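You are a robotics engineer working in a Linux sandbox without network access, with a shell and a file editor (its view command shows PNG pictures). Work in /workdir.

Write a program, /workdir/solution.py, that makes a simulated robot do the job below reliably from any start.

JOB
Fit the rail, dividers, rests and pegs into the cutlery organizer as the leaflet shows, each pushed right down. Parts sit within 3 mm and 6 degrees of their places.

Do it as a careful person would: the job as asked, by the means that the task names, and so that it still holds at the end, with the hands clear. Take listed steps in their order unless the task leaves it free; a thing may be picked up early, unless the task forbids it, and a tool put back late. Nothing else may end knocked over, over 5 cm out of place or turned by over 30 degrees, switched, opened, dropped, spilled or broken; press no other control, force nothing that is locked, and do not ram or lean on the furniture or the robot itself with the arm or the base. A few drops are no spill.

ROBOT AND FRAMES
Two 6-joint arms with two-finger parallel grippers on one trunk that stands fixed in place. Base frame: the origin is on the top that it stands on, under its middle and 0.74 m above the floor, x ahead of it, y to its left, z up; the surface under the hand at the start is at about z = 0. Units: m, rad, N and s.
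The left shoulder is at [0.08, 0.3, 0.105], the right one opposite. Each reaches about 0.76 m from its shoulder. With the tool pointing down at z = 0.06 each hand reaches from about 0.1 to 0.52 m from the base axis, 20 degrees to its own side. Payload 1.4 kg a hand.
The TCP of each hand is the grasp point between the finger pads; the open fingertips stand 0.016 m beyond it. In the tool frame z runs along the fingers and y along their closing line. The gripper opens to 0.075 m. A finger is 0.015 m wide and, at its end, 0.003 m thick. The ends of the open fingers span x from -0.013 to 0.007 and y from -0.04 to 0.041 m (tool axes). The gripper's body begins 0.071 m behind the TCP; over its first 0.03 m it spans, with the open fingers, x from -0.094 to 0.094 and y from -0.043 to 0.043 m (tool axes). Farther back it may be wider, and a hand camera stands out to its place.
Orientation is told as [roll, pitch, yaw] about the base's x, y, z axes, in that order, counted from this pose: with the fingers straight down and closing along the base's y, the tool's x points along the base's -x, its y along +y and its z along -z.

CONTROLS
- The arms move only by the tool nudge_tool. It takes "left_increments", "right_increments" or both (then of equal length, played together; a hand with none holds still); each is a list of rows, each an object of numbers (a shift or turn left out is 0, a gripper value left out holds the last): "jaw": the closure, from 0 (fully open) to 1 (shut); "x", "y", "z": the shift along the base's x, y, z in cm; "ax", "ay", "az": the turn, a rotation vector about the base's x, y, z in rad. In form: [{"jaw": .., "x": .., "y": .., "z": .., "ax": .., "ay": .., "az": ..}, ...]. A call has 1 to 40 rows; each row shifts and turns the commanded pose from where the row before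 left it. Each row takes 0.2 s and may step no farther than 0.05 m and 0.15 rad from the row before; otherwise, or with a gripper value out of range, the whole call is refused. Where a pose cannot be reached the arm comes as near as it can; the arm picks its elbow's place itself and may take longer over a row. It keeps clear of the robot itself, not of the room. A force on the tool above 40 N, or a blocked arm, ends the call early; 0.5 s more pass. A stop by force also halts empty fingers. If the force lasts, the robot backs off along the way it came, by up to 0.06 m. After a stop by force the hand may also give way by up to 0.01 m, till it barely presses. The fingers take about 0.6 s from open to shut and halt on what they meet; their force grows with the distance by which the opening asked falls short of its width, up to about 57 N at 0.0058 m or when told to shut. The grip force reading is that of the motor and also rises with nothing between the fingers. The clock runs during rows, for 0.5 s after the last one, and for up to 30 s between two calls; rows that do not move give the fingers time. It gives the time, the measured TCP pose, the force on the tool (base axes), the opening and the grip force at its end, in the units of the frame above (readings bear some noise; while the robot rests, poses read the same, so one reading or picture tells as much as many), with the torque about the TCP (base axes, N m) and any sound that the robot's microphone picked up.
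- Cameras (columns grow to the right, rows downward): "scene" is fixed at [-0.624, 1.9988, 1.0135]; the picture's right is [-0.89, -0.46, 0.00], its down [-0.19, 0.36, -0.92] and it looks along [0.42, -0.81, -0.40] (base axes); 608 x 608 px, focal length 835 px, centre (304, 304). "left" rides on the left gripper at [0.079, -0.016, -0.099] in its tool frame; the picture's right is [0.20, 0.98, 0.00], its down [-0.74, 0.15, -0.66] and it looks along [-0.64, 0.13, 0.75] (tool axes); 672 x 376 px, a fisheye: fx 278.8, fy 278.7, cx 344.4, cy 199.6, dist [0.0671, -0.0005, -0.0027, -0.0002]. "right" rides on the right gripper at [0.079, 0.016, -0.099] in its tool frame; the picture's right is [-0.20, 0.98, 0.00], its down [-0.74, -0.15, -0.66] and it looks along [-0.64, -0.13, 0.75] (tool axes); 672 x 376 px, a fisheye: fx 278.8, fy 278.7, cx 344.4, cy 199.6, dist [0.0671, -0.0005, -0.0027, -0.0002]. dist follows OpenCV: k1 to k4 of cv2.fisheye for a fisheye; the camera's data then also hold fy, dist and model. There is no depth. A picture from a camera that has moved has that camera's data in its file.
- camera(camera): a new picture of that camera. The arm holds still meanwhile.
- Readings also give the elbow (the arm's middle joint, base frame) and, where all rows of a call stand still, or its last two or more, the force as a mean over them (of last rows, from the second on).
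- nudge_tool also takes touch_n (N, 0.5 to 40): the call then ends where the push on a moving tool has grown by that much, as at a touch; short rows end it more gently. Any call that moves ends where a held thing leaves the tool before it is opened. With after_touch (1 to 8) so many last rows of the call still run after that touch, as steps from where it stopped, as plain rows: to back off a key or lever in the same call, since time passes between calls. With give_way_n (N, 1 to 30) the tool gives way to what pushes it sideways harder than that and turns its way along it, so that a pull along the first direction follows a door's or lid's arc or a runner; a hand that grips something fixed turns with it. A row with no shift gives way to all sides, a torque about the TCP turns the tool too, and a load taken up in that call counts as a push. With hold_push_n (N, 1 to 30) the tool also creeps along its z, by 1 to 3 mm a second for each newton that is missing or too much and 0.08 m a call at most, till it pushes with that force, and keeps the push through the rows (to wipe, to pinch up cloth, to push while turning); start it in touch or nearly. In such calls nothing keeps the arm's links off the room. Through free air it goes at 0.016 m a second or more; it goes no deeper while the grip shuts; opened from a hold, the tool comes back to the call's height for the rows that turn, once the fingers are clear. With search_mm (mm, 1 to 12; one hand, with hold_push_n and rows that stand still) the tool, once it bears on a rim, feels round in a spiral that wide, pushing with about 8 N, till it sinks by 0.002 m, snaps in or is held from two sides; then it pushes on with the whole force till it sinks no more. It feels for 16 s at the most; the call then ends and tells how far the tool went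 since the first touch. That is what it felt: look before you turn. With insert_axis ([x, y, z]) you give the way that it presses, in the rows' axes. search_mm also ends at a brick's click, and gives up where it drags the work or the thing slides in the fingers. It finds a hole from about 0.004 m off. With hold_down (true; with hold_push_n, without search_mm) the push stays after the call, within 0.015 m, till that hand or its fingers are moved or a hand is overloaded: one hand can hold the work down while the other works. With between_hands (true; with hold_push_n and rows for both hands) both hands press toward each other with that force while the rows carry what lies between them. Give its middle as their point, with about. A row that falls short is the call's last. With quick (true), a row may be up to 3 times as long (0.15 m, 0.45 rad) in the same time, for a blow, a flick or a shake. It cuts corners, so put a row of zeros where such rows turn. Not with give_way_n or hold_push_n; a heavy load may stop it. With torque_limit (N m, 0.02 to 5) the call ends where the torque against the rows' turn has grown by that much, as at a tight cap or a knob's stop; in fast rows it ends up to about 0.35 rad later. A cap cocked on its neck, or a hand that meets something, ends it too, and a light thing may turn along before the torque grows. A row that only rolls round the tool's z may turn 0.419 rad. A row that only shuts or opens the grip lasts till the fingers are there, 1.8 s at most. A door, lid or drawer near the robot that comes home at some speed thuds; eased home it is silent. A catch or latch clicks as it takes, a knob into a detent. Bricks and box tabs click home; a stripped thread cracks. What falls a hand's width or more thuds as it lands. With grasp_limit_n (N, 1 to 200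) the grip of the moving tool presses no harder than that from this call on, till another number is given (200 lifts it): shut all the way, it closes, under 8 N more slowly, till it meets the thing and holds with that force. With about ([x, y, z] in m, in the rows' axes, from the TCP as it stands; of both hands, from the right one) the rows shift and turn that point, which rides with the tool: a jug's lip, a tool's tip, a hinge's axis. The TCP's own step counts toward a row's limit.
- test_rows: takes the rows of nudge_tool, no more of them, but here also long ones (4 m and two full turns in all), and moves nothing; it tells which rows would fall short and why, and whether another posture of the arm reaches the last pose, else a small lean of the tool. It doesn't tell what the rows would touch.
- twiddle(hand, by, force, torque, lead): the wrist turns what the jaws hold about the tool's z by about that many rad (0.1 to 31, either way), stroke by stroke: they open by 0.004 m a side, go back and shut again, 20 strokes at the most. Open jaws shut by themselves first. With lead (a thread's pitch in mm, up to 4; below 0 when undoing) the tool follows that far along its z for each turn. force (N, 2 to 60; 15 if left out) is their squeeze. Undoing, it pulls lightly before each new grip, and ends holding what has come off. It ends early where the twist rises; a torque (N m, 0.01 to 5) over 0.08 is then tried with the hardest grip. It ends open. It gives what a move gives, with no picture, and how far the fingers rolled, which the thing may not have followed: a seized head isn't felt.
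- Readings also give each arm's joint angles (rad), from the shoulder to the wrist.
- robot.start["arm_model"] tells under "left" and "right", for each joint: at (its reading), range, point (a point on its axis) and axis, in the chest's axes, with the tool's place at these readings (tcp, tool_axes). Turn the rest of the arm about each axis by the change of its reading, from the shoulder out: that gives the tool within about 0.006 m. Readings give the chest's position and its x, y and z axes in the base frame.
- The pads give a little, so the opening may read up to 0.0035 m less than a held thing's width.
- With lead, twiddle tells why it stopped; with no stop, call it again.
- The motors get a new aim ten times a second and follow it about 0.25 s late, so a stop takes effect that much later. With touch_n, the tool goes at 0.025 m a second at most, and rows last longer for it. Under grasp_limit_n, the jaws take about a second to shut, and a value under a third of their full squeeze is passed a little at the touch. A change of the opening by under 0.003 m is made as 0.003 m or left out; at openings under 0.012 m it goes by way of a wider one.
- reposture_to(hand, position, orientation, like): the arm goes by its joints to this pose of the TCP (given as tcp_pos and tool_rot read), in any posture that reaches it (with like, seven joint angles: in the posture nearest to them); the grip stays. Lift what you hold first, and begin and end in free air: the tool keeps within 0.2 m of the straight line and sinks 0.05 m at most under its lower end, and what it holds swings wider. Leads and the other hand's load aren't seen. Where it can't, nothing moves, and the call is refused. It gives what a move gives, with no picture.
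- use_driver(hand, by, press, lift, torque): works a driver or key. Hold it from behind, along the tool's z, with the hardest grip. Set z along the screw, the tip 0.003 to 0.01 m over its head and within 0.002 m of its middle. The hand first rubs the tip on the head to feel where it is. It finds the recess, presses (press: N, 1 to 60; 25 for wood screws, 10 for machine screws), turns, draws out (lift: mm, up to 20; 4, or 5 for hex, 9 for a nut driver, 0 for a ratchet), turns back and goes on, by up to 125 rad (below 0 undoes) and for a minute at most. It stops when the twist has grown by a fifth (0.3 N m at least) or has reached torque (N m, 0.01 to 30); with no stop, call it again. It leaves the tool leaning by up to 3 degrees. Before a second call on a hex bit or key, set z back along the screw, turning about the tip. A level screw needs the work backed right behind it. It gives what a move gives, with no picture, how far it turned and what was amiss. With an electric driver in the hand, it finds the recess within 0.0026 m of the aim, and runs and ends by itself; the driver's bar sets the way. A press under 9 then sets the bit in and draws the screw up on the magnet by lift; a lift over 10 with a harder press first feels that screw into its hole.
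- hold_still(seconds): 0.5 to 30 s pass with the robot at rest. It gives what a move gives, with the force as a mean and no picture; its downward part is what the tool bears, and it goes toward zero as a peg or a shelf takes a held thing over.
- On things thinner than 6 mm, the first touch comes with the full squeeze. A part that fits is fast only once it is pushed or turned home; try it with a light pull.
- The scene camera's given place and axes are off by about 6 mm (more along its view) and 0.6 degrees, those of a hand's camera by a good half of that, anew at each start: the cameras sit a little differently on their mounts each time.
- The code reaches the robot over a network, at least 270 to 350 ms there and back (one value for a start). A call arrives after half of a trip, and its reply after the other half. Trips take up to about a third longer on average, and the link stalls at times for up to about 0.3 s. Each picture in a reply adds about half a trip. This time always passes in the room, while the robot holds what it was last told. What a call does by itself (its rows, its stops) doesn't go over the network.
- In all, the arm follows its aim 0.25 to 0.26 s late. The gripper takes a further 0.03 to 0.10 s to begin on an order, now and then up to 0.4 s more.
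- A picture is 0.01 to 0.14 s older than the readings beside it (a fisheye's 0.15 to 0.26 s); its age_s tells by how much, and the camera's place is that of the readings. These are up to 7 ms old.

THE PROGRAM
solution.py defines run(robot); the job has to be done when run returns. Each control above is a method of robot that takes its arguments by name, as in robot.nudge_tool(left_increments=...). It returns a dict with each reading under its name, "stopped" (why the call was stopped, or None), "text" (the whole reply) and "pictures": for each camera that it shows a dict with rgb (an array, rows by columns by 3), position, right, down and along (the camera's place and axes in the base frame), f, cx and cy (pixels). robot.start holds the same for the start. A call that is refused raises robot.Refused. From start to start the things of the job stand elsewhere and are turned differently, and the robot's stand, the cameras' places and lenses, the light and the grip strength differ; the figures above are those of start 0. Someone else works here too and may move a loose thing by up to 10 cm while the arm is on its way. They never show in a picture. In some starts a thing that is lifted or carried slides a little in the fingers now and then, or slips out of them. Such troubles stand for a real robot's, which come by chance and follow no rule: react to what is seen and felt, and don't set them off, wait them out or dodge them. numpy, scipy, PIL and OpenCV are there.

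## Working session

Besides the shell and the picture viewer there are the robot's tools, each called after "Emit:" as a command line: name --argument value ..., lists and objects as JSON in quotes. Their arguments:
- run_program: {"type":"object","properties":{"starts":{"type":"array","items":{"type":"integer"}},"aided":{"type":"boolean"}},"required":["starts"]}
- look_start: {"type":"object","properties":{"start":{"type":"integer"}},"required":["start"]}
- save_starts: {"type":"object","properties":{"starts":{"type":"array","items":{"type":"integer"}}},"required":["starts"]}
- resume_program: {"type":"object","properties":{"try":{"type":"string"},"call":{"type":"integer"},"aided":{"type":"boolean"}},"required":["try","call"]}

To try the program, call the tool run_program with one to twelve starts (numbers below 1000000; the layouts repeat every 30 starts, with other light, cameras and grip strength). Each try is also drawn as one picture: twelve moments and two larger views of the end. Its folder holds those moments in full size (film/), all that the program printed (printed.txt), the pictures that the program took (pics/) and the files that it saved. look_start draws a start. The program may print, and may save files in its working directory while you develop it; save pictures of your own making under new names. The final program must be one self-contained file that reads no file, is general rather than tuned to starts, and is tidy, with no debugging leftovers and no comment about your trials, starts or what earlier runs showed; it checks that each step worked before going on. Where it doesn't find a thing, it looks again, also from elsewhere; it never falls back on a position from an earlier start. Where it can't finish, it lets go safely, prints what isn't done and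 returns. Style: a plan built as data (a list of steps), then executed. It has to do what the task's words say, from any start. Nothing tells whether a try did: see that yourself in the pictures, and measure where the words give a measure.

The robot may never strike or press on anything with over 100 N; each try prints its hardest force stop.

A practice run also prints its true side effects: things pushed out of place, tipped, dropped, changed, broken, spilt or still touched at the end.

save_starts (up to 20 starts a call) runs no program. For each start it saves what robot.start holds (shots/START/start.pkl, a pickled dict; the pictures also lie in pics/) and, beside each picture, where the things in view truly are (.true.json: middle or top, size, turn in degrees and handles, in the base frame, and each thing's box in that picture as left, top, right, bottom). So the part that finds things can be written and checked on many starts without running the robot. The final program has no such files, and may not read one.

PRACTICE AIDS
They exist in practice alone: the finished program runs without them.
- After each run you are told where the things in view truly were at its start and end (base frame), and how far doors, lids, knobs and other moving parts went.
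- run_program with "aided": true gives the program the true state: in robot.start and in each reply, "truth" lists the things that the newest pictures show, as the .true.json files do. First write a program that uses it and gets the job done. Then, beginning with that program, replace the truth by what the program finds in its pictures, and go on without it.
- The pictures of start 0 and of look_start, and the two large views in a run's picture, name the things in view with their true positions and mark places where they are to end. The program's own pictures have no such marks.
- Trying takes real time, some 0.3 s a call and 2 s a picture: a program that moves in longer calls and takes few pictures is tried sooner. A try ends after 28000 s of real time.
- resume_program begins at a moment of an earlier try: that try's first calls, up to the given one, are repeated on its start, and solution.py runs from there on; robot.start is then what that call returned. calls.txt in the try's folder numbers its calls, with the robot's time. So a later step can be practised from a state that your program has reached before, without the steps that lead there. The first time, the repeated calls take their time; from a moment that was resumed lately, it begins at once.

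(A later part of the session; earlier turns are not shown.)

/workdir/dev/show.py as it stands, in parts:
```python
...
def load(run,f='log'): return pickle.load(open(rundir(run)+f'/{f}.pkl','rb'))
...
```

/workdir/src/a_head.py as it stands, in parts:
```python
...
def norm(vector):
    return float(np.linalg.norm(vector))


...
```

View /workdir/pics/a.png

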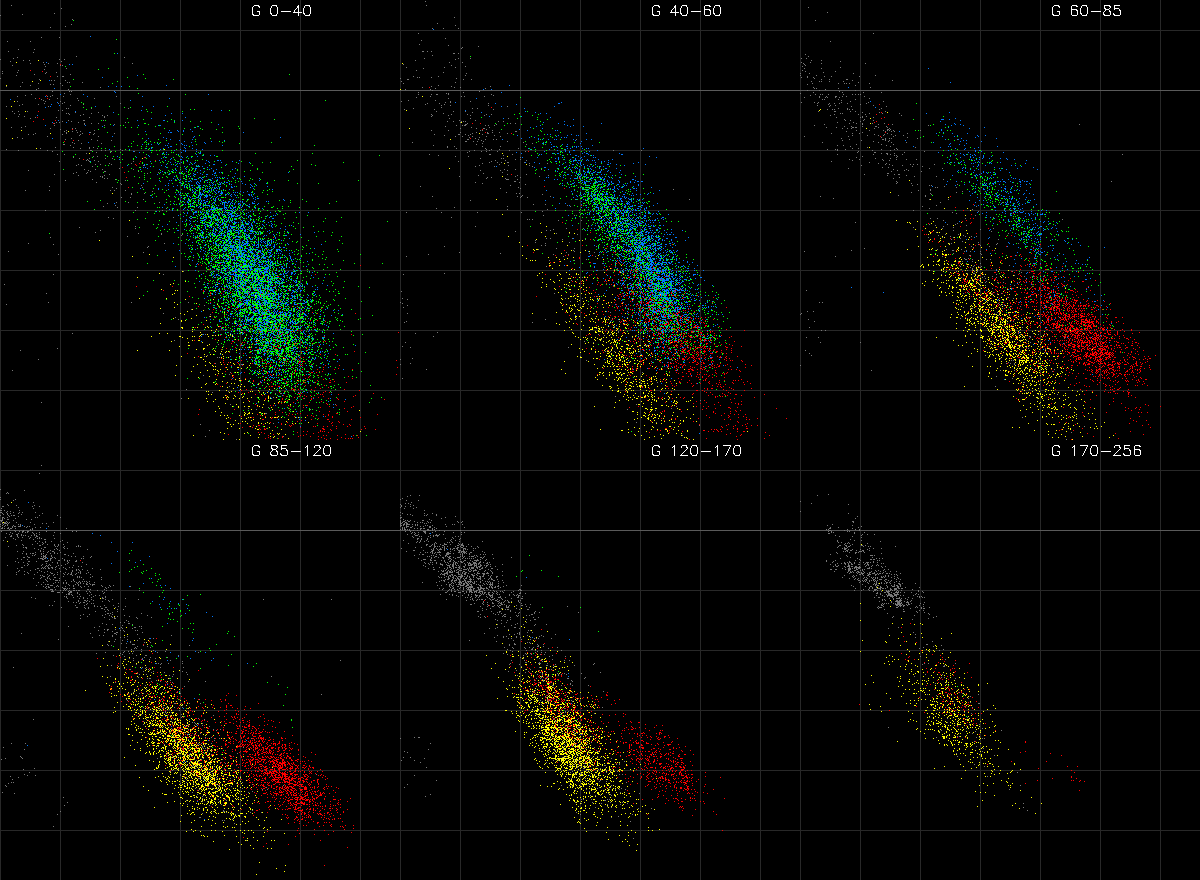

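```bash
cd /workdir/dev; cat > k4.py <<'EOF'
import pickle,numpy as np
from scipy.optimize import minimize
np.set_printoptions(precision=2,suppress=True,linewidth=200)
edges,pix=pickle.load(open('/tmp/colours.pkl','rb')); rng=np.random.default_rng(0)
X=lambda c: np.column_stack([np.log((c+8)/64),np.ones(len(c))])
cl={k:np.vstack([p[k] for p in pix]) for k in('rest','wood','cherry','wal')}; intray=np.concatenate([p['intray'] for p in pix])
some=lambda k: X(cl[k][rng.permutation(len(cl[k]))[:30000]])
def logit(P,N,wn):
    f=lambda w: np.mean(np.minimum(np.logaddexp(0,-P@w),3))+wn*np.mean(np.minimum(np.logaddexp(0,N@w),3))+1e-5*w@w
    return minimize(f,np.array([5.,-8,2,-1]),method='BFGS').x
P=some('wal'); W=[logit(P,some(k),wn) for k,wn in(('wood',3),('rest',6),('cherry',1))]
for w in W: print(w,np.linalg.norm(w[:3]))
E=[e for e in edges if e[2] in('peg','rest')]; A=np.vstack([e[3] for e in E]); B=np.vstack([e[4] for e in E]); grp=np.concatenate([[k]*len(e[3]) for k,e in enumerate(E)])
con=np.linalg.norm(A-B,axis=1)/(np.linalg.norm(A+B,axis=1)/2+40); m=con>0.06; A,B,grp=A[m],B[m],grp[m]
def rep(name,f):
    d=f(A)-f(B); bad=d<-0.02; per=np.bincount(grp,bad)/np.maximum(np.bincount(grp),1)
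    print(name,'edge wrong %.3f things>30%% %.3f median %.2f'%(bad.mean(),(per>0.3).mean(),np.median(d)),'| mask: wal out %.2f in %.2f'%((f(cl['wal'][~intray])>0).mean(),(f(cl['wal'][intray])>0).mean()),*['%s %.3f'%(k,(f(cl[k])>0).mean()) for k in('wood','cherry','rest')])
rep('old level',lambda c:X(c)@[1.5,-3,1.5,0]); rep('old mask',lambda c:np.minimum(np.log((c[:,0]+4)*(c[:,2]+4)/(c[:,1]+4)**2),np.log((c[:,0]+4)/(c[:,1]+4)/1.15)))
for n in (2,3): rep('min%d'%n,lambda c:np.min([X(c)@w/np.linalg.norm(w[:3])*3.5 for w in W[:n]],0))
for n in (2,3): rep('min%d logit'%n,lambda c:np.min([X(c)@w/10 for w in W[:n]],0))
EOF
python3 k4.py
```

```text
[ 38.55 -75.76  32.93   0.36] 91.15808740210265
[ 43.57 -67.5   20.86  -5.01] 83.00185775367362
[  4.39 -40.76  28.45   8.3 ] 49.8962066529907
old level edge wrong 0.071 things>30% 0.041 median 0.15 | mask: wal out 0.65 in 0.55 wood 0.001 cherry 0.088 rest 0.036
old mask edge wrong 0.097 things>30% 0.071 median 0.11 | mask: wal out 0.58 in 0.48 wood 0.000 cherry 0.059 rest 0.008
min2 edge wrong 0.061 things>30% 0.063 median 0.28 | mask: wal out 0.93 in 0.91 wood 0.009 cherry 0.360 rest 0.012
min3 edge wrong 0.061 things>30% 0.063 median 0.35 | mask: wal out 0.89 in 0.86 wood 0.007 cherry 0.077 rest 0.009
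min2 logit edge wrong 0.069 things>30% 0.075 median 0.69 | mask: wal out 0.93 in 0.91 wood 0.009 cherry 0.360 rest 0.012
min3 logit edge wrong 0.067 things>30% 0.071 median 0.67 | mask: wal out 0.89 in 0.86 wood 0.007 cherry 0.077 rest 0.009
```

```bash
cd /workdir && wc -l src/*.py && cat src/a_head.py src/b_shapes.py src/c_vision.py
```

```text
  130 src/a_head.py
  176 src/b_shapes.py
  228 src/c_vision.py
   82 src/d_belief.py
  197 src/e_hand.py
  122 src/f_room.py
  419 src/g_bench.py
  209 src/h_plan.py
  342 src/i_job.py
 1905 total
"""Assemble the cutlery organizer: rail, dividers, rests and pegs, in the leaflet's order.

The arm's readings are some millimetres and degrees off, so every part is placed by
sight: the hand camera fits solid models of the things to their edges, and those fits
also calibrate the arms as the work goes on. Lengths are in metres, angles in radians.
"""
import collections
import contextlib
import functools
import itertools
import math

import cv2
import numpy as np

MM = 1e-3
DEG = math.pi / 180
HANDS = ("left", "right")
UP = np.array([0.0, 0.0, 1.0])


class Trouble(Exception):
    """Something didn't go as it should; the text says what."""


class Lost(Trouble):
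    """A thing isn't where it was thought to be."""

    def __init__(self, thing, fault="isn't where it was"):
        super().__init__(f"the {thing.name} {fault}")
        self.thing = thing


# ---------------------------------------------------------------- poses

def rotation(vector):
    return cv2.Rodrigues(np.asarray(vector, float))[0]


def rotvec(matrix):
    axis = np.array([matrix[2, 1] - matrix[1, 2], matrix[0, 2] - matrix[2, 0], matrix[1, 0] - matrix[0, 1]]) / 2
    sine, cosine = np.linalg.norm(axis), (np.trace(matrix[:3, :3]) - 1) / 2
    if cosine < -0.99:
        return cv2.Rodrigues(np.array(matrix[:3, :3]))[0].ravel()
    return axis if sine < 1e-9 else axis * math.atan2(sine, cosine) / sine


def pose(position=(0, 0, 0), turn=(0, 0, 0)):
    result = np.eye(4)
    result[:3, :3] = rotation(turn) if np.ndim(turn) == 1 else turn
    result[:3, 3] = position
    return result


def shift(x=0.0, y=0.0, z=0.0):
    return pose((x, y, z))


def turn(x=0.0, y=0.0, z=0.0):
    return pose(turn=(x, y, z))


def flat(x, y, yaw, z=0.0):
    return pose((x, y, z), (0, 0, yaw))


def yaw_of(frame):
    return math.atan2(frame[1, 0], frame[0, 0])


def inverse(frame):
    return np.linalg.inv(frame)


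def carry(frame, points):
    """The points as the frame holds them; a stack of frames gives a stack of point sets."""
    origin = frame[:3, 3] if frame.ndim == 2 else frame[..., None, :3, 3]
    return np.asarray(points) @ frame[..., :3, :3].swapaxes(-1, -2) + origin


def twist(frame):
    """A small pose as six numbers: rotation vector, then shift."""
    return np.concatenate([rotvec(frame), frame[:3, 3]])


def untwist(numbers):
    return pose(numbers[3:], numbers[:3])


def skew(vector):
    x, y, z = vector
    return np.array([[0, -z, y], [z, 0, -x], [-y, x, 0]])


def adjoint(frame):
    result = np.zeros((6, 6))
    result[:3, :3] = result[3:, 3:] = frame[:3, :3]
    result[3:, :3] = skew(frame[:3, 3]) @ frame[:3, :3]
    return result


def spread(degrees, millimetres, axes=np.eye(4)):
    """Covariance of a twist whose turns and shifts along these axes have the given deviations."""
    root = adjoint(axes) * np.concatenate([np.broadcast_to(degrees, 3) * DEG, np.broadcast_to(millimetres, 3) * MM])
    return root @ root.T


def level(frame):
    """The base's axes as seen from the frame."""
    return pose(turn=frame[:3, :3].T)


def unit(vectors):
    return vectors / np.maximum(np.linalg.norm(vectors, axis=-1, keepdims=True), 1e-12)


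def norm(vector):
    return float(np.linalg.norm(vector))


def wrap(angle):
    return (angle + math.pi) % (2 * math.pi) - math.pi


def along(corners, spacing):
    """Evenly spaced points on a line through the corners; the first three numbers of each are its place."""
    corners = np.array(corners, float)
    marks = np.cumsum(np.linalg.norm(np.diff(corners[:, :3], axis=0, prepend=corners[:1, :3]), axis=1))
    stops = np.linspace(0, marks[-1], math.ceil(marks[-1] / spacing) + 1)
    return np.stack([np.interp(stops, marks, column) for column in corners.T], 1)

# ---------------------------------------------------------------- shapes

class Shape:
    """A solid of boxes, upright rods and drilled holes, given in mm in its own frame.

    A box is (x0, x1, y0, y1, z0, z1), a rod (x, y, radius, z0, z1), a hole (x, y, radius, z).
    `tone` names the picture channel in which the solid stands out. A part that is carried has
    `balls` (x, y, z, radius) that outline it, and looks the same at each of `turns` turns about z.
    """

    def __init__(self, boxes=(), rods=(), holes=(), tone="wood", balls=(), turns=1):
        self.boxes = np.array(boxes, float).reshape(-1, 3, 2) * MM
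        self.rods = np.array(rods, float).reshape(-1, 5) * MM
        self.holes = np.array(holes, float).reshape(-1, 4) * MM
        self.balls = np.array(balls, float).reshape(-1, 4) * MM
        self.tone, self.turns = tone, np.array([turn(z=2 * math.pi * k / turns) for k in range(turns)])
        staves = [[(x - r * a, x + r * a), (y - r * b, y + r * b), (z0, z1)]
                  for x, y, r, z0, z1 in self.rods for a, b in ((0.92, 0.38), (0.7, 0.7), (0.38, 0.92))]
        self.solids = np.concatenate([self.boxes, np.reshape(staves, (-1, 3, 2))])
        self.low, self.high = self.solids[:, :, 0].min(0), self.solids[:, :, 1].max(0)
        self.corners, self.middle = np.array(list(itertools.product(*zip(self.low, self.high)))), (self.low + self.high) / 2
        self.edges = self._box_edges()

    def contains(self, points):
        inside = (points[:, None] > self.solids[:, :, 0]) & (points[:, None] < self.solids[:, :, 1])
        return inside.all(2).any(1)

    def _box_edges(self):
        """Points on the outer edges: place, direction, the two faces' normals and the spacing."""
        axes, found = np.eye(3), [np.zeros((0, 13))]
        for box, axis, ends in itertools.product(self.boxes, range(3), itertools.product((0, 1), repeat=2)):
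            length = box[axis, 1] - box[axis, 0]
            count = max(1, round(length / (1.5 * MM)))
            across = [k for k in range(3) if k != axis]
            points = np.zeros((count, 3))
            points[:, axis] = box[axis, 0] + (np.arange(count) + 0.5) * length / count
            points[:, across] = box[across, ends]
            first, second = (axes[k] * (2 * end - 1) for k, end in zip(across, ends))
            for way in (first + second, first - second, second - first):
                points = points[~self.contains(points + 0.2 * MM * way)]
            tail = np.concatenate([axes[axis], first, second, [length / count]])
            found.append(np.hstack([points, np.tile(tail, (len(points), 1))]))
        return np.vstack(found)

    def outline(self, eye, up):
        """Edge points that face `eye`: place, step along the edge, and the way to its brighter side."""
        edges = [self.edges]
        angles = np.arange(32) * math.pi / 16
        ring = np.stack([np.cos(angles), np.sin(angles), 0 * angles], 1)
        tangent = np.cross(UP, ring)
        for x, y, radius, z0, z1 in self.rods:
            for z, end in ((z0, -1), (z1, 1)):
                edges.append(np.hstack([(x, y, z) + radius * ring, tangent, ring,
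                                        np.tile([0, 0, end, radius * math.pi / 16], (32, 1))]))
        places, ways, first, second, steps = np.split(np.vstack(edges), [3, 6, 9, 12], axis=1)
        sight = unit(eye - places)
        facing = np.stack([(sight * first).sum(1), (sight * second).sum(1)], 1)
        faces_up = np.stack([first @ up, second @ up], 1) > 0.7
        seen = facing > 0.03
        loose = len(self.balls) > 0
        lit = seen & faces_up & (seen[:, ::-1] | (not loose)) if self.tone == "wood" else seen & ~seen[:, ::-1]
        bright = -(lit[:, :1] * second + lit[:, 1:] * first)
        keep = seen.any(1) & ((places[:, 2] > 1 * MM) | loose)
        parts = [(places[keep], (ways * steps)[keep], bright[keep])]
        for x, y, radius, z0, z1 in self.rods:
            offset = eye[:2] - (x, y)
            if norm(offset) > 1.5 * radius:
                heights = np.arange(z0 + MM, z1, 1.5 * MM)
                for side in (-1, 1):
                    angle = math.atan2(offset[1], offset[0]) + side * math.acos(radius / norm(offset))
                    out = np.tile([math.cos(angle), math.sin(angle), 0], (len(heights), 1))
                    parts.append(((x, y, 0) + radius * out + heights[:, None] * UP, 0 * out + 1.5 * MM * UP, -out))
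        for x, y, radius, z in self.holes:
            parts.append(((x, y, z) + radius * ring, tangent * radius * math.pi / 6, ring))
        return [np.vstack(column) for column in zip(*parts)]

    def hides(self, points, eye):
        """Which of the points this solid hides from the eye."""
        hidden = crosses(points, eye, np.stack([self.low, self.high], 1)[None])
        hidden[hidden] = crosses(points[hidden], eye, self.solids)
        return hidden

    def distance(self, points, limit):
        """How far the points are from this solid; a rough figure where that is over the limit."""
        result = np.linalg.norm(points - np.clip(points, self.low, self.high), axis=-1)
        near = result < limit
        close = points[near][:, None]
        outside = close - np.clip(close, self.solids[:, :, 0], self.solids[:, :, 1])
        result[near] = np.sqrt(np.einsum("nbk,nbk->nb", outside, outside).min(1))
        return result


class Fingertips:
    """The outline of the two open fingers, as the hand's camera sees it, in the tool frame."""

    tone = "dark"

    def __init__(self, corners, opening):
        corners = np.array(corners, float) * MM + (0, opening / 2, 0)
        places = np.concatenate([np.linspace(a, b, 20, endpoint=False) + (b - a) / 40 for a, b in zip(corners, corners[1:])])
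        steps = np.repeat(np.diff(corners, axis=0) / 20, 20, axis=0)
        inward = unit(corners[[0, -1]].mean(0) - places)
        self.parts = [np.vstack([part, part * (1, -1, 1)]) for part in (places, steps, inward)]

    def outline(self, eye, up):
        return self.parts

    def hides(self, points, eye):
        return np.zeros(len(points), bool)


def crosses(points, eye, boxes):
    """Whether the line from each point to the eye passes through one of the boxes."""
    sight = eye - points
    sight = 1 / np.where(abs(sight) < 1e-9, 1e-9, sight)
    enter, leave = np.zeros((len(points), len(boxes))), 1.0
    for k in range(3):
        a = (boxes[:, k, 0] + 0.25 * MM - points[:, k, None]) * sight[:, k, None]
        b = (boxes[:, k, 1] - 0.25 * MM - points[:, k, None]) * sight[:, k, None]
        enter, leave = np.maximum(enter, np.minimum(a, b)), np.minimum(leave, np.maximum(a, b))
    return (enter < leave).any(1)


def between(start, end, gaps, width=7.2):
    """The stretches that remain of start..end when gaps are cut at these places."""
    marks = [start] + [gap + side * width / 2 for gap in gaps for side in (-1, 1)] + [end]
    return list(zip(marks[::2], marks[1::2]))


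def plate(length, notches, open_upward, tone="wood"):
    """A plate along x, 6 mm thick and 44 mm high, with its origin in the middle of its lower edge."""
    whole, cut = ((0, 22), (22, 44)) if open_upward else ((22, 44), (0, 22))
    end = length / 2
    boxes = [(-end, end, -2.9, 2.9, *whole)] + [(*piece, -2.9, 2.9, *cut) for piece in between(-end, end, notches)]
    return Shape(boxes, tone=tone, balls=along([(3 - end, 0, 41, 3), (3 - end, 0, 3, 3), (end - 3, 0, 3, 3), (end - 3, 0, 41, 3)], 7))


# The tray's frame is that of the leaflet's view from above: x to the right, y toward the rail.
FLOOR, RIM, RAIL_Y = 15.2, 59.0, 62.0
SLOTS = (-122.0, -64.0, -6.0, 56.0, 118.0)
GRID = {(row, column): (22.5 + 44 * column, 35.5 - 44 * row) for row in range(4) for column in range(4)}
REST_HOLES = ((-152.5, 10.0), (-93.0, 10.0), (-35.0, 10.0))
TRAY = Shape(
    [(-191, 191, -131, 131, 0, FLOOR), (-191, 191, 125.2, 131, 0, RIM), (-191, 191, -131, -125.2, 0, RIM),
     (-191, -185.5, -131, 131, 0, RIM), (185.5, 191, -131, 131, 0, RIM)]
    + [(*piece, 120.2, 125.2, 0, RIM) for piece in between(-185.5, 185.5, SLOTS)]
    + [(*piece, -125.2, -120.2, 0, RIM) for piece in between(-185.5, 185.5, SLOTS[:3])]
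    + [(*wall, *piece, 0, RIM) for wall in ((-185.5, -180.3), (180.3, 185.5))
       for piece in between(-125.2, 125.2, [RAIL_Y])],
    holes=[(x, y, 4.1, FLOOR) for x, y in (*GRID.values(), *REST_HOLES)])

# The rack that holds the long plates, and the board with the holder of the short ones.
RACK_SLOTS = (-60, -20, 20, 60)
RACK = Shape([(-90, 90, -80, 80, 0, 6)]
             + [(*bar, *piece, 0, 20.8) for bar in ((-90, -70), (70, 90)) for piece in between(-80, 80, RACK_SLOTS, 9.5)])
BOARD_TOP = 15.7
PEG_HOLES = tuple(itertools.product((-45, 10), (-55, 0, 55)))
BOARD = Shape([(-130, 35, -90, 90, 0, BOARD_TOP), (40, 130, -90, 90, 0, 6)]
              + [(75, 115, *piece, 0, 20.7) for piece in between(-90, 90, (-35, 35), 9.7)],
              holes=[(x, y, 4.6, BOARD_TOP) for x, y in PEG_HOLES + ((-105, 60), (-105, 0), (-105, -60))])

# Pegs and rests have their origin where the pin leaves the body.
PIN = 10
RAIL = plate(368, SLOTS, True, "cherry")
LONG_DIVIDER = plate(248, [RAIL_Y], False)
SHORT_DIVIDER = plate(73, [-25.5], False)
PIN_BALL = (0, 0, 3 - PIN, 3)
PEG = Shape(rods=[(0, 0, 8.9, 0, 61.7), (0, 0, 7, 1, 65.8)], tone="walnut", turns=24,
            balls=[PIN_BALL] + [(0, 0, z, 9) for z in range(4, 62, 8)])
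REST = Shape([(-22.8, 22.8, -8.9, 8.9, 0, 19.7)] + [(x - 2.9, x + 2.9, -8.9, 8.9, 0, 29.8) for x in (-19.9, 0, 19.9)],
             tone="walnut", turns=2,
             balls=[PIN_BALL] + [(x, y, z, 3) for x in (-20, -10, 0, 10, 20) for y in (-6, 6) for z in (3, 27)])
PINNED = (PEG, REST)
FINGERTIPS = Fingertips([(7, 10.8, -20), (7, 7.3, -11.6), (6.6, 2.8, 15.8), (6.6, 0, 15.8), (-4.4, 0, 15.8),
                         (-18.5, 0.45, 2), (-30.6, 0.45, -16)], 75.1 * MM)

# ---------------------------------------------------------------- pictures

TONES = ("wood", "cherry", "walnut", "dark")
FINGER_TIP = np.array([(7, 0, 16), (7, 2.8, 16), (-5, 0, 16), (-5, 2.8, 16), (-19, 0, 2), (-19, 2, 2),
                       (7, 0, -12), (7, 7.3, -12), (-28, 0, -12), (-28, 3, -12)]) * MM
FINGER_ROOT = np.array([(7, 0, -12), (7, 7.3, -12), (-28, 0, -12), (-28, 3, -12), (7, 24, -50), (7, 0, -50),
                        (7, 25, -66), (7, 0, -66), (-75, 0, -66), (-75, 10, -66)]) * MM
PALM = np.array([(x, y, z) for x in (7, -90) for y in (-48, 48) for z in (-66, -100)]) * MM


class Picture:
    """One camera picture, with the channels and the edge search that the fits need."""

    def __init__(self, data):
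        self.rgb = np.asarray(data["rgb"]).astype(np.float32)
        self.size = np.array(self.rgb.shape[1::-1])
        self.focal = np.array([data["f"], data.get("fy", data["f"])])
        self.centre = np.array([data["cx"], data["cy"]])
        self.dist = data.get("dist")
        self.given = pose(data["position"], np.stack([data["right"], data["down"], data["along"]], 1))
        self.blind = cv2.dilate((cv2.blur(self.rgb.max(2), (5, 5)) < 6).astype(np.uint8), np.ones((9, 9), np.uint8))
        self._slopes = {}

    def _bend(self, angle):
        if self.dist is None:
            return np.tan(np.minimum(angle, 1.4))
        square, k = np.minimum(angle, 1.6) ** 2, self.dist
        return angle * (1 + square * (k[0] + square * (k[1] + square * (k[2] + square * k[3]))))

    def project(self, points):
        radius = np.maximum(np.hypot(points[..., 0], points[..., 1]), 1e-12)
        scale = self._bend(np.arctan2(radius, points[..., 2])) / radius
        return points[..., :2] * scale[..., None] * self.focal + self.centre

    def rays(self, pixels):
        offset = (np.asarray(pixels) - self.centre) / self.focal
        radius = np.maximum(np.linalg.norm(offset, axis=-1), 1e-12)
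        table = np.linspace(0, 1.4, 700)
        angle = np.interp(radius, self._bend(table), table)
        return np.concatenate([offset * (np.sin(angle) / radius)[..., None], np.cos(angle)[..., None]], -1)

    def cover_gripper(self, mount, opening):
        """Mark the pixels that the hand itself fills; `mount` is the camera's pose in the tool frame."""
        pieces = [(piece + (0, opening / 2, 0)) * (1, side, 1) for piece in (FINGER_TIP, FINGER_ROOT) for side in (-1, 1)]
        mask = np.zeros_like(self.blind)
        for piece in pieces + [PALM]:
            for a, b, c in itertools.combinations(carry(inverse(mount), piece), 3):
                sides = np.linspace([a, b, c], [b, c, a], 5, axis=1).reshape(-1, 3)
                cv2.fillPoly(mask, [np.rint(self.project(sides)).astype(np.int32)], 1)
        self.blind |= cv2.dilate(mask, cv2.getStructuringElement(cv2.MORPH_ELLIPSE, (7, 7)))
        self._slopes.clear()

    def open_at(self, pixels):
        inside = ((pixels > 3) & (pixels < self.size - 4)).all(-1)
        column, row = np.where(inside[..., None], pixels, 0).round().astype(int).T
        return inside & (self.blind[row, column] == 0).T

    def levels(self):
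        """Log-scale pictures, one below the other, in which each of the TONES is bright."""
        red, green, blue = cv2.split(self.rgb)
        return np.vstack([np.log(np.maximum(red - 0.3 * blue, 0) + 15),
                          2.5 * np.log((red + 8) / (green + 8)),
                          1.5 * np.log((red + 8) * (blue + 8) / (green + 8) ** 2),
                          -np.log(self.rgb.max(2) + 15)]).astype(np.float32)

    def slopes(self, blur):
        """Direction of the levels' slope at each pixel, with a length near 1 at clear edges."""
        if blur not in self._slopes:
            known = np.tile(1 - self.blind.astype(np.float32), (len(TONES), 1))
            smooth = cv2.GaussianBlur(self.levels * known, (0, 0), blur) / (cv2.GaussianBlur(known, (0, 0), blur) + 1e-4)
            across, down = (cv2.Sobel(smooth, -1, k, 1 - k) * known * (0.3 * blur) for k in (1, 0))
            length = np.sqrt(across ** 2 + down ** 2 + 0.12 ** 2)
            self._slopes[blur] = cv2.merge([across / length, down / length])
        return self._slopes[blur]

    def find_edges(self, pixels, normals, signed, layer, reach):
        """For each point, the offset along its normal to the likeliest edge, and how clear that is (0 to 1)."""
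        step = 0.25 if reach < 3 else 0.5
        offsets = np.arange(-reach - 1.5, reach + 1.6, step, dtype=np.float32)
        line = pixels[:, None].astype(np.float32) + offsets[:, None] * normals[:, None].astype(np.float32)
        along = (normals[:, None, ::-1] * (1, -1)).astype(np.float32)
        colour = sum(cv2.remap(self.rgb, line + k * along, None, cv2.INTER_CUBIC) for k in (-1.2, 0, 1.2)) / 3
        level = cv2.remap(self.levels, line + layer[:, None], None, cv2.INTER_LINEAR)
        span = round(1.5 / step)
        change = np.linalg.norm(colour[:, span:] - colour[:, :-span], axis=2)
        contrast = change / (np.linalg.norm(colour[:, span:] + colour[:, :-span], axis=2) / 2 + 40)
        wrong_way = signed[:, None] & (level[:, span:] - level[:, :-span] < -0.02)
        offsets = (offsets[span:] + offsets[:-span])[1:-1] / 2
        before, peak, after = change[:, :-2], change[:, 1:-1], change[:, 2:]
        clear = np.clip((contrast[:, 1:-1] - 0.025) / 0.06, 0, 1) * (peak >= before) * (peak > after)
        clear *= np.where(wrong_way[:, 1:-1], 0.15, 1) * np.sqrt(peak / (peak.max(1, keepdims=True) + 1e-6))
        best = np.arange(len(pixels)), (clear * np.exp(-0.5 * (offsets / (0.7 * reach)) ** 2)).argmax(1)
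        vertex = 0.5 * (before - after)[best] / np.minimum((before - 2 * peak + after)[best], -1e-6)
        return offsets[best[1]] + step * np.clip(vertex, -1, 1), clear[best]


class Fit:
    """A model's pose in the camera's frame, how well the picture bears it out, and how sharp it is."""

    def __init__(self, frame, support=0.0, count=0, information=np.zeros((6, 6)), cost=0.0):
        self.frame, self.support, self.count, self.information, self.cost = frame, support, count, information, cost

    @property
    def merit(self):
        return self.support * self.count / (self.count + 15) - 0.004 * self.cost


class Contour:
    """The visible edge points of a model at one pose, spaced evenly in the picture.

    A model is a list of (shape, pose in the model's frame). `screens` are the other solids
    that may hide it, as (shape, pose in the camera's frame).
    """

    def __init__(self, picture, model, frame, up, screens, limit):
        self.picture = picture
        pieces = []
        for shape, local in model:
            back = inverse(frame @ local)
            places, steps, bright = shape.outline(back[:3, 3], back[:3, :3] @ up)
            pieces.append((carry(local, places), steps @ local[:3, :3].T, bright @ local[:3, :3].T,
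                           np.full(len(places), TONES.index(shape.tone))))
        places, steps, bright, tones = map(np.concatenate, zip(*pieces))
        points = carry(frame, places)
        pixels = picture.project(points)
        lengths = np.linalg.norm(picture.project(points + steps @ frame[:3, :3].T) - pixels, axis=1)
        lengths *= picture.open_at(pixels) & (points[:, 2] > 0.02)
        keep = self._thin(lengths, max(1.5, lengths.sum() / (2.5 * limit)))
        for shape, where in [(shape, frame @ local) for shape, local in model] + list(screens):
            back = inverse(where)
            keep = keep[~shape.hides(carry(back, points[keep]), back[:3, 3])]
        keep = keep[self._thin(np.ones(len(keep)), max(1, len(keep) / limit))]
        self.places, self.steps, self.bright = places[keep], steps[keep], bright[keep]
        self.signed = self.bright.any(1)
        self.layer = (tones[keep, None] * (0, picture.size[1])).astype(np.float32)

    @staticmethod
    def _thin(lengths, spacing):
        return np.flatnonzero(np.diff(np.floor(np.cumsum(lengths) / spacing), prepend=0))

    def at(self, frame):
        """Pixels, their normals toward the bright side, and the pixels' change with a twist of the pose."""
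        points = carry(frame, self.places)
        pixels = self.picture.project(points)
        by_shift = np.stack([(self.picture.project(points + 1e-5 * way) - pixels) / 1e-5 for way in np.eye(3)], 2)
        in_picture = by_shift @ frame[:3, :3]
        normals = unit(np.einsum("nij,nj->ni", in_picture, self.steps))[:, ::-1] * (1, -1)
        normals[np.einsum("ni,nij,nj->n", normals, in_picture, self.bright) < 0] *= -1
        return pixels, normals, np.concatenate([np.cross(points[:, None], by_shift), by_shift], 2)


def fit_model(picture, model, guess, doubt, up, screens=(), draws=4000, starts=5):
    """Fit the model near `guess` (covariance `doubt`); all poses and `up` are in the camera's frame."""
    contour = Contour(picture, model, guess, up, screens, 260)
    if len(contour.places) < 12:
        return Fit(guess)
    doubt = doubt + 1e-12 * np.eye(6)
    fits = [refine(picture, model, start, guess, doubt, up, screens, (5, 3, 2), 300)
            for start in rough_poses(picture, contour, guess, doubt, draws, starts)]
    best = max(fits, key=lambda fit: fit.merit)
    return refine(picture, model, best.frame, guess, doubt, up, screens, (2, 1.5, 1.2), 900)


def rough_poses(picture, contour, guess, doubt, draws, starts):
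    """Try many poses on the blurred picture and give the best few that differ."""
    pixels, normals, motion = contour.at(guess)
    root = np.linalg.cholesky(doubt)
    motion = (motion @ root).reshape(-1, 6).astype(np.float32)
    gauge = motion.T @ motion / len(pixels)
    random = np.random.default_rng(1)

    def scores(trials, blur):
        moved = (trials.astype(np.float32) @ motion.T).reshape(len(trials), -1, 2) + pixels.astype(np.float32)
        np.clip(moved[..., 1], 0, picture.size[1] - 1, out=moved[..., 1])
        slope = cv2.remap(picture.slopes(blur), moved + contour.layer, None, cv2.INTER_NEAREST)
        across = slope[..., 0] * normals[:, 0].astype(np.float32) + slope[..., 1] * normals[:, 1].astype(np.float32)
        return (across * np.where(contour.signed, abs(across), 0.5 * across)).mean(1) - 0.003 * (trials ** 2).sum(1)

    def distinct(trials, values, count, apart):
        chosen = []
        while len(chosen) < count and np.isfinite(values.max()):
            chosen.append(trials[values.argmax()])
            gaps = trials - chosen[-1]
            values = np.where(((gaps @ gauge) * gaps).sum(1) > apart ** 2, values, -np.inf)
        return np.array(chosen)

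    if np.trace(gauge) < 2 ** 2:
        return [guess]
    trials = 1.2 * random.standard_normal((draws, 6))
    trials[0] = 0
    leaders = distinct(trials, scores(trials, 3.5 if np.trace(gauge) > 8 ** 2 else 2), 4 * starts, 4)
    for blur, width in ((3.5, 2.5), (2, 1.5), (2, 1), (1.2, 0.7)):
        near = np.linalg.cholesky(np.linalg.inv(gauge / width ** 2 + 2 * np.eye(6)))
        trials = leaders[:, None] + random.standard_normal((len(leaders), 60, 6)) @ near.T
        trials[:, 0] = leaders
        values = scores(trials.reshape(-1, 6), blur).reshape(len(leaders), -1)
        leaders = trials[np.arange(len(leaders)), values.argmax(1)]
    return [untwist(root @ trial) @ guess for trial in distinct(leaders, values.max(1), starts, 2.5)]


def refine(picture, model, frame, guess, doubt, up, screens, reaches, limit):
    """Pull the pose onto the nearest edges, by robust least squares.

    A seventh unknown lets all edges lie a little toward their bright side, as bevels and blur make them seem to.
    """
    contour = Contour(picture, model, frame, up, screens, limit)
    if len(contour.places) < 12:
        return Fit(frame)
    prior, bias = np.eye(7), 0.0
    prior[:6, :6] = np.linalg.inv(doubt)
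    for reach in reaches:
        pixels, normals, motion = contour.at(frame)
        rows = np.einsum("ni,nij->nj", normals, motion)
        per_mm = np.linalg.norm(rows[:, 3:], axis=1) * MM
        rows = np.column_stack([rows, contour.signed * np.hypot(0.2, 0.1 * per_mm)])
        offsets, clear = picture.find_edges(pixels + bias * rows[:, 6:] * normals, normals, contour.signed, contour.layer, reach)
        away, step, width = np.append(twist(frame @ inverse(guess)), bias), np.zeros(7), np.hypot(0.3 * reach, 0.2 * per_mm)
        for _ in range(5):
            weights = min(1.4, 140 / len(pixels)) * clear * (width / (width ** 2 + (offsets - rows @ step) ** 2)) ** 2
            information = rows.T @ (rows * weights[:, None])
            step = np.linalg.solve(information + prior, rows.T @ (weights * offsets) - prior @ away)
        frame, bias = untwist(step[:6]) @ frame, bias + step[6]
    closeness = np.exp(-0.5 * (offsets - rows @ step) ** 2 / (0.55 ** 2 + (0.2 * per_mm) ** 2))
    support = np.average(np.minimum(2 * clear, 1) * closeness, weights=np.where(contour.signed, 1, 0.6))
    information -= np.outer(information[6], information[6]) / (information[6, 6] + 1)
    return Fit(frame, support, len(pixels), information[:6, :6], (away + step) @ prior @ (away + step))
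```

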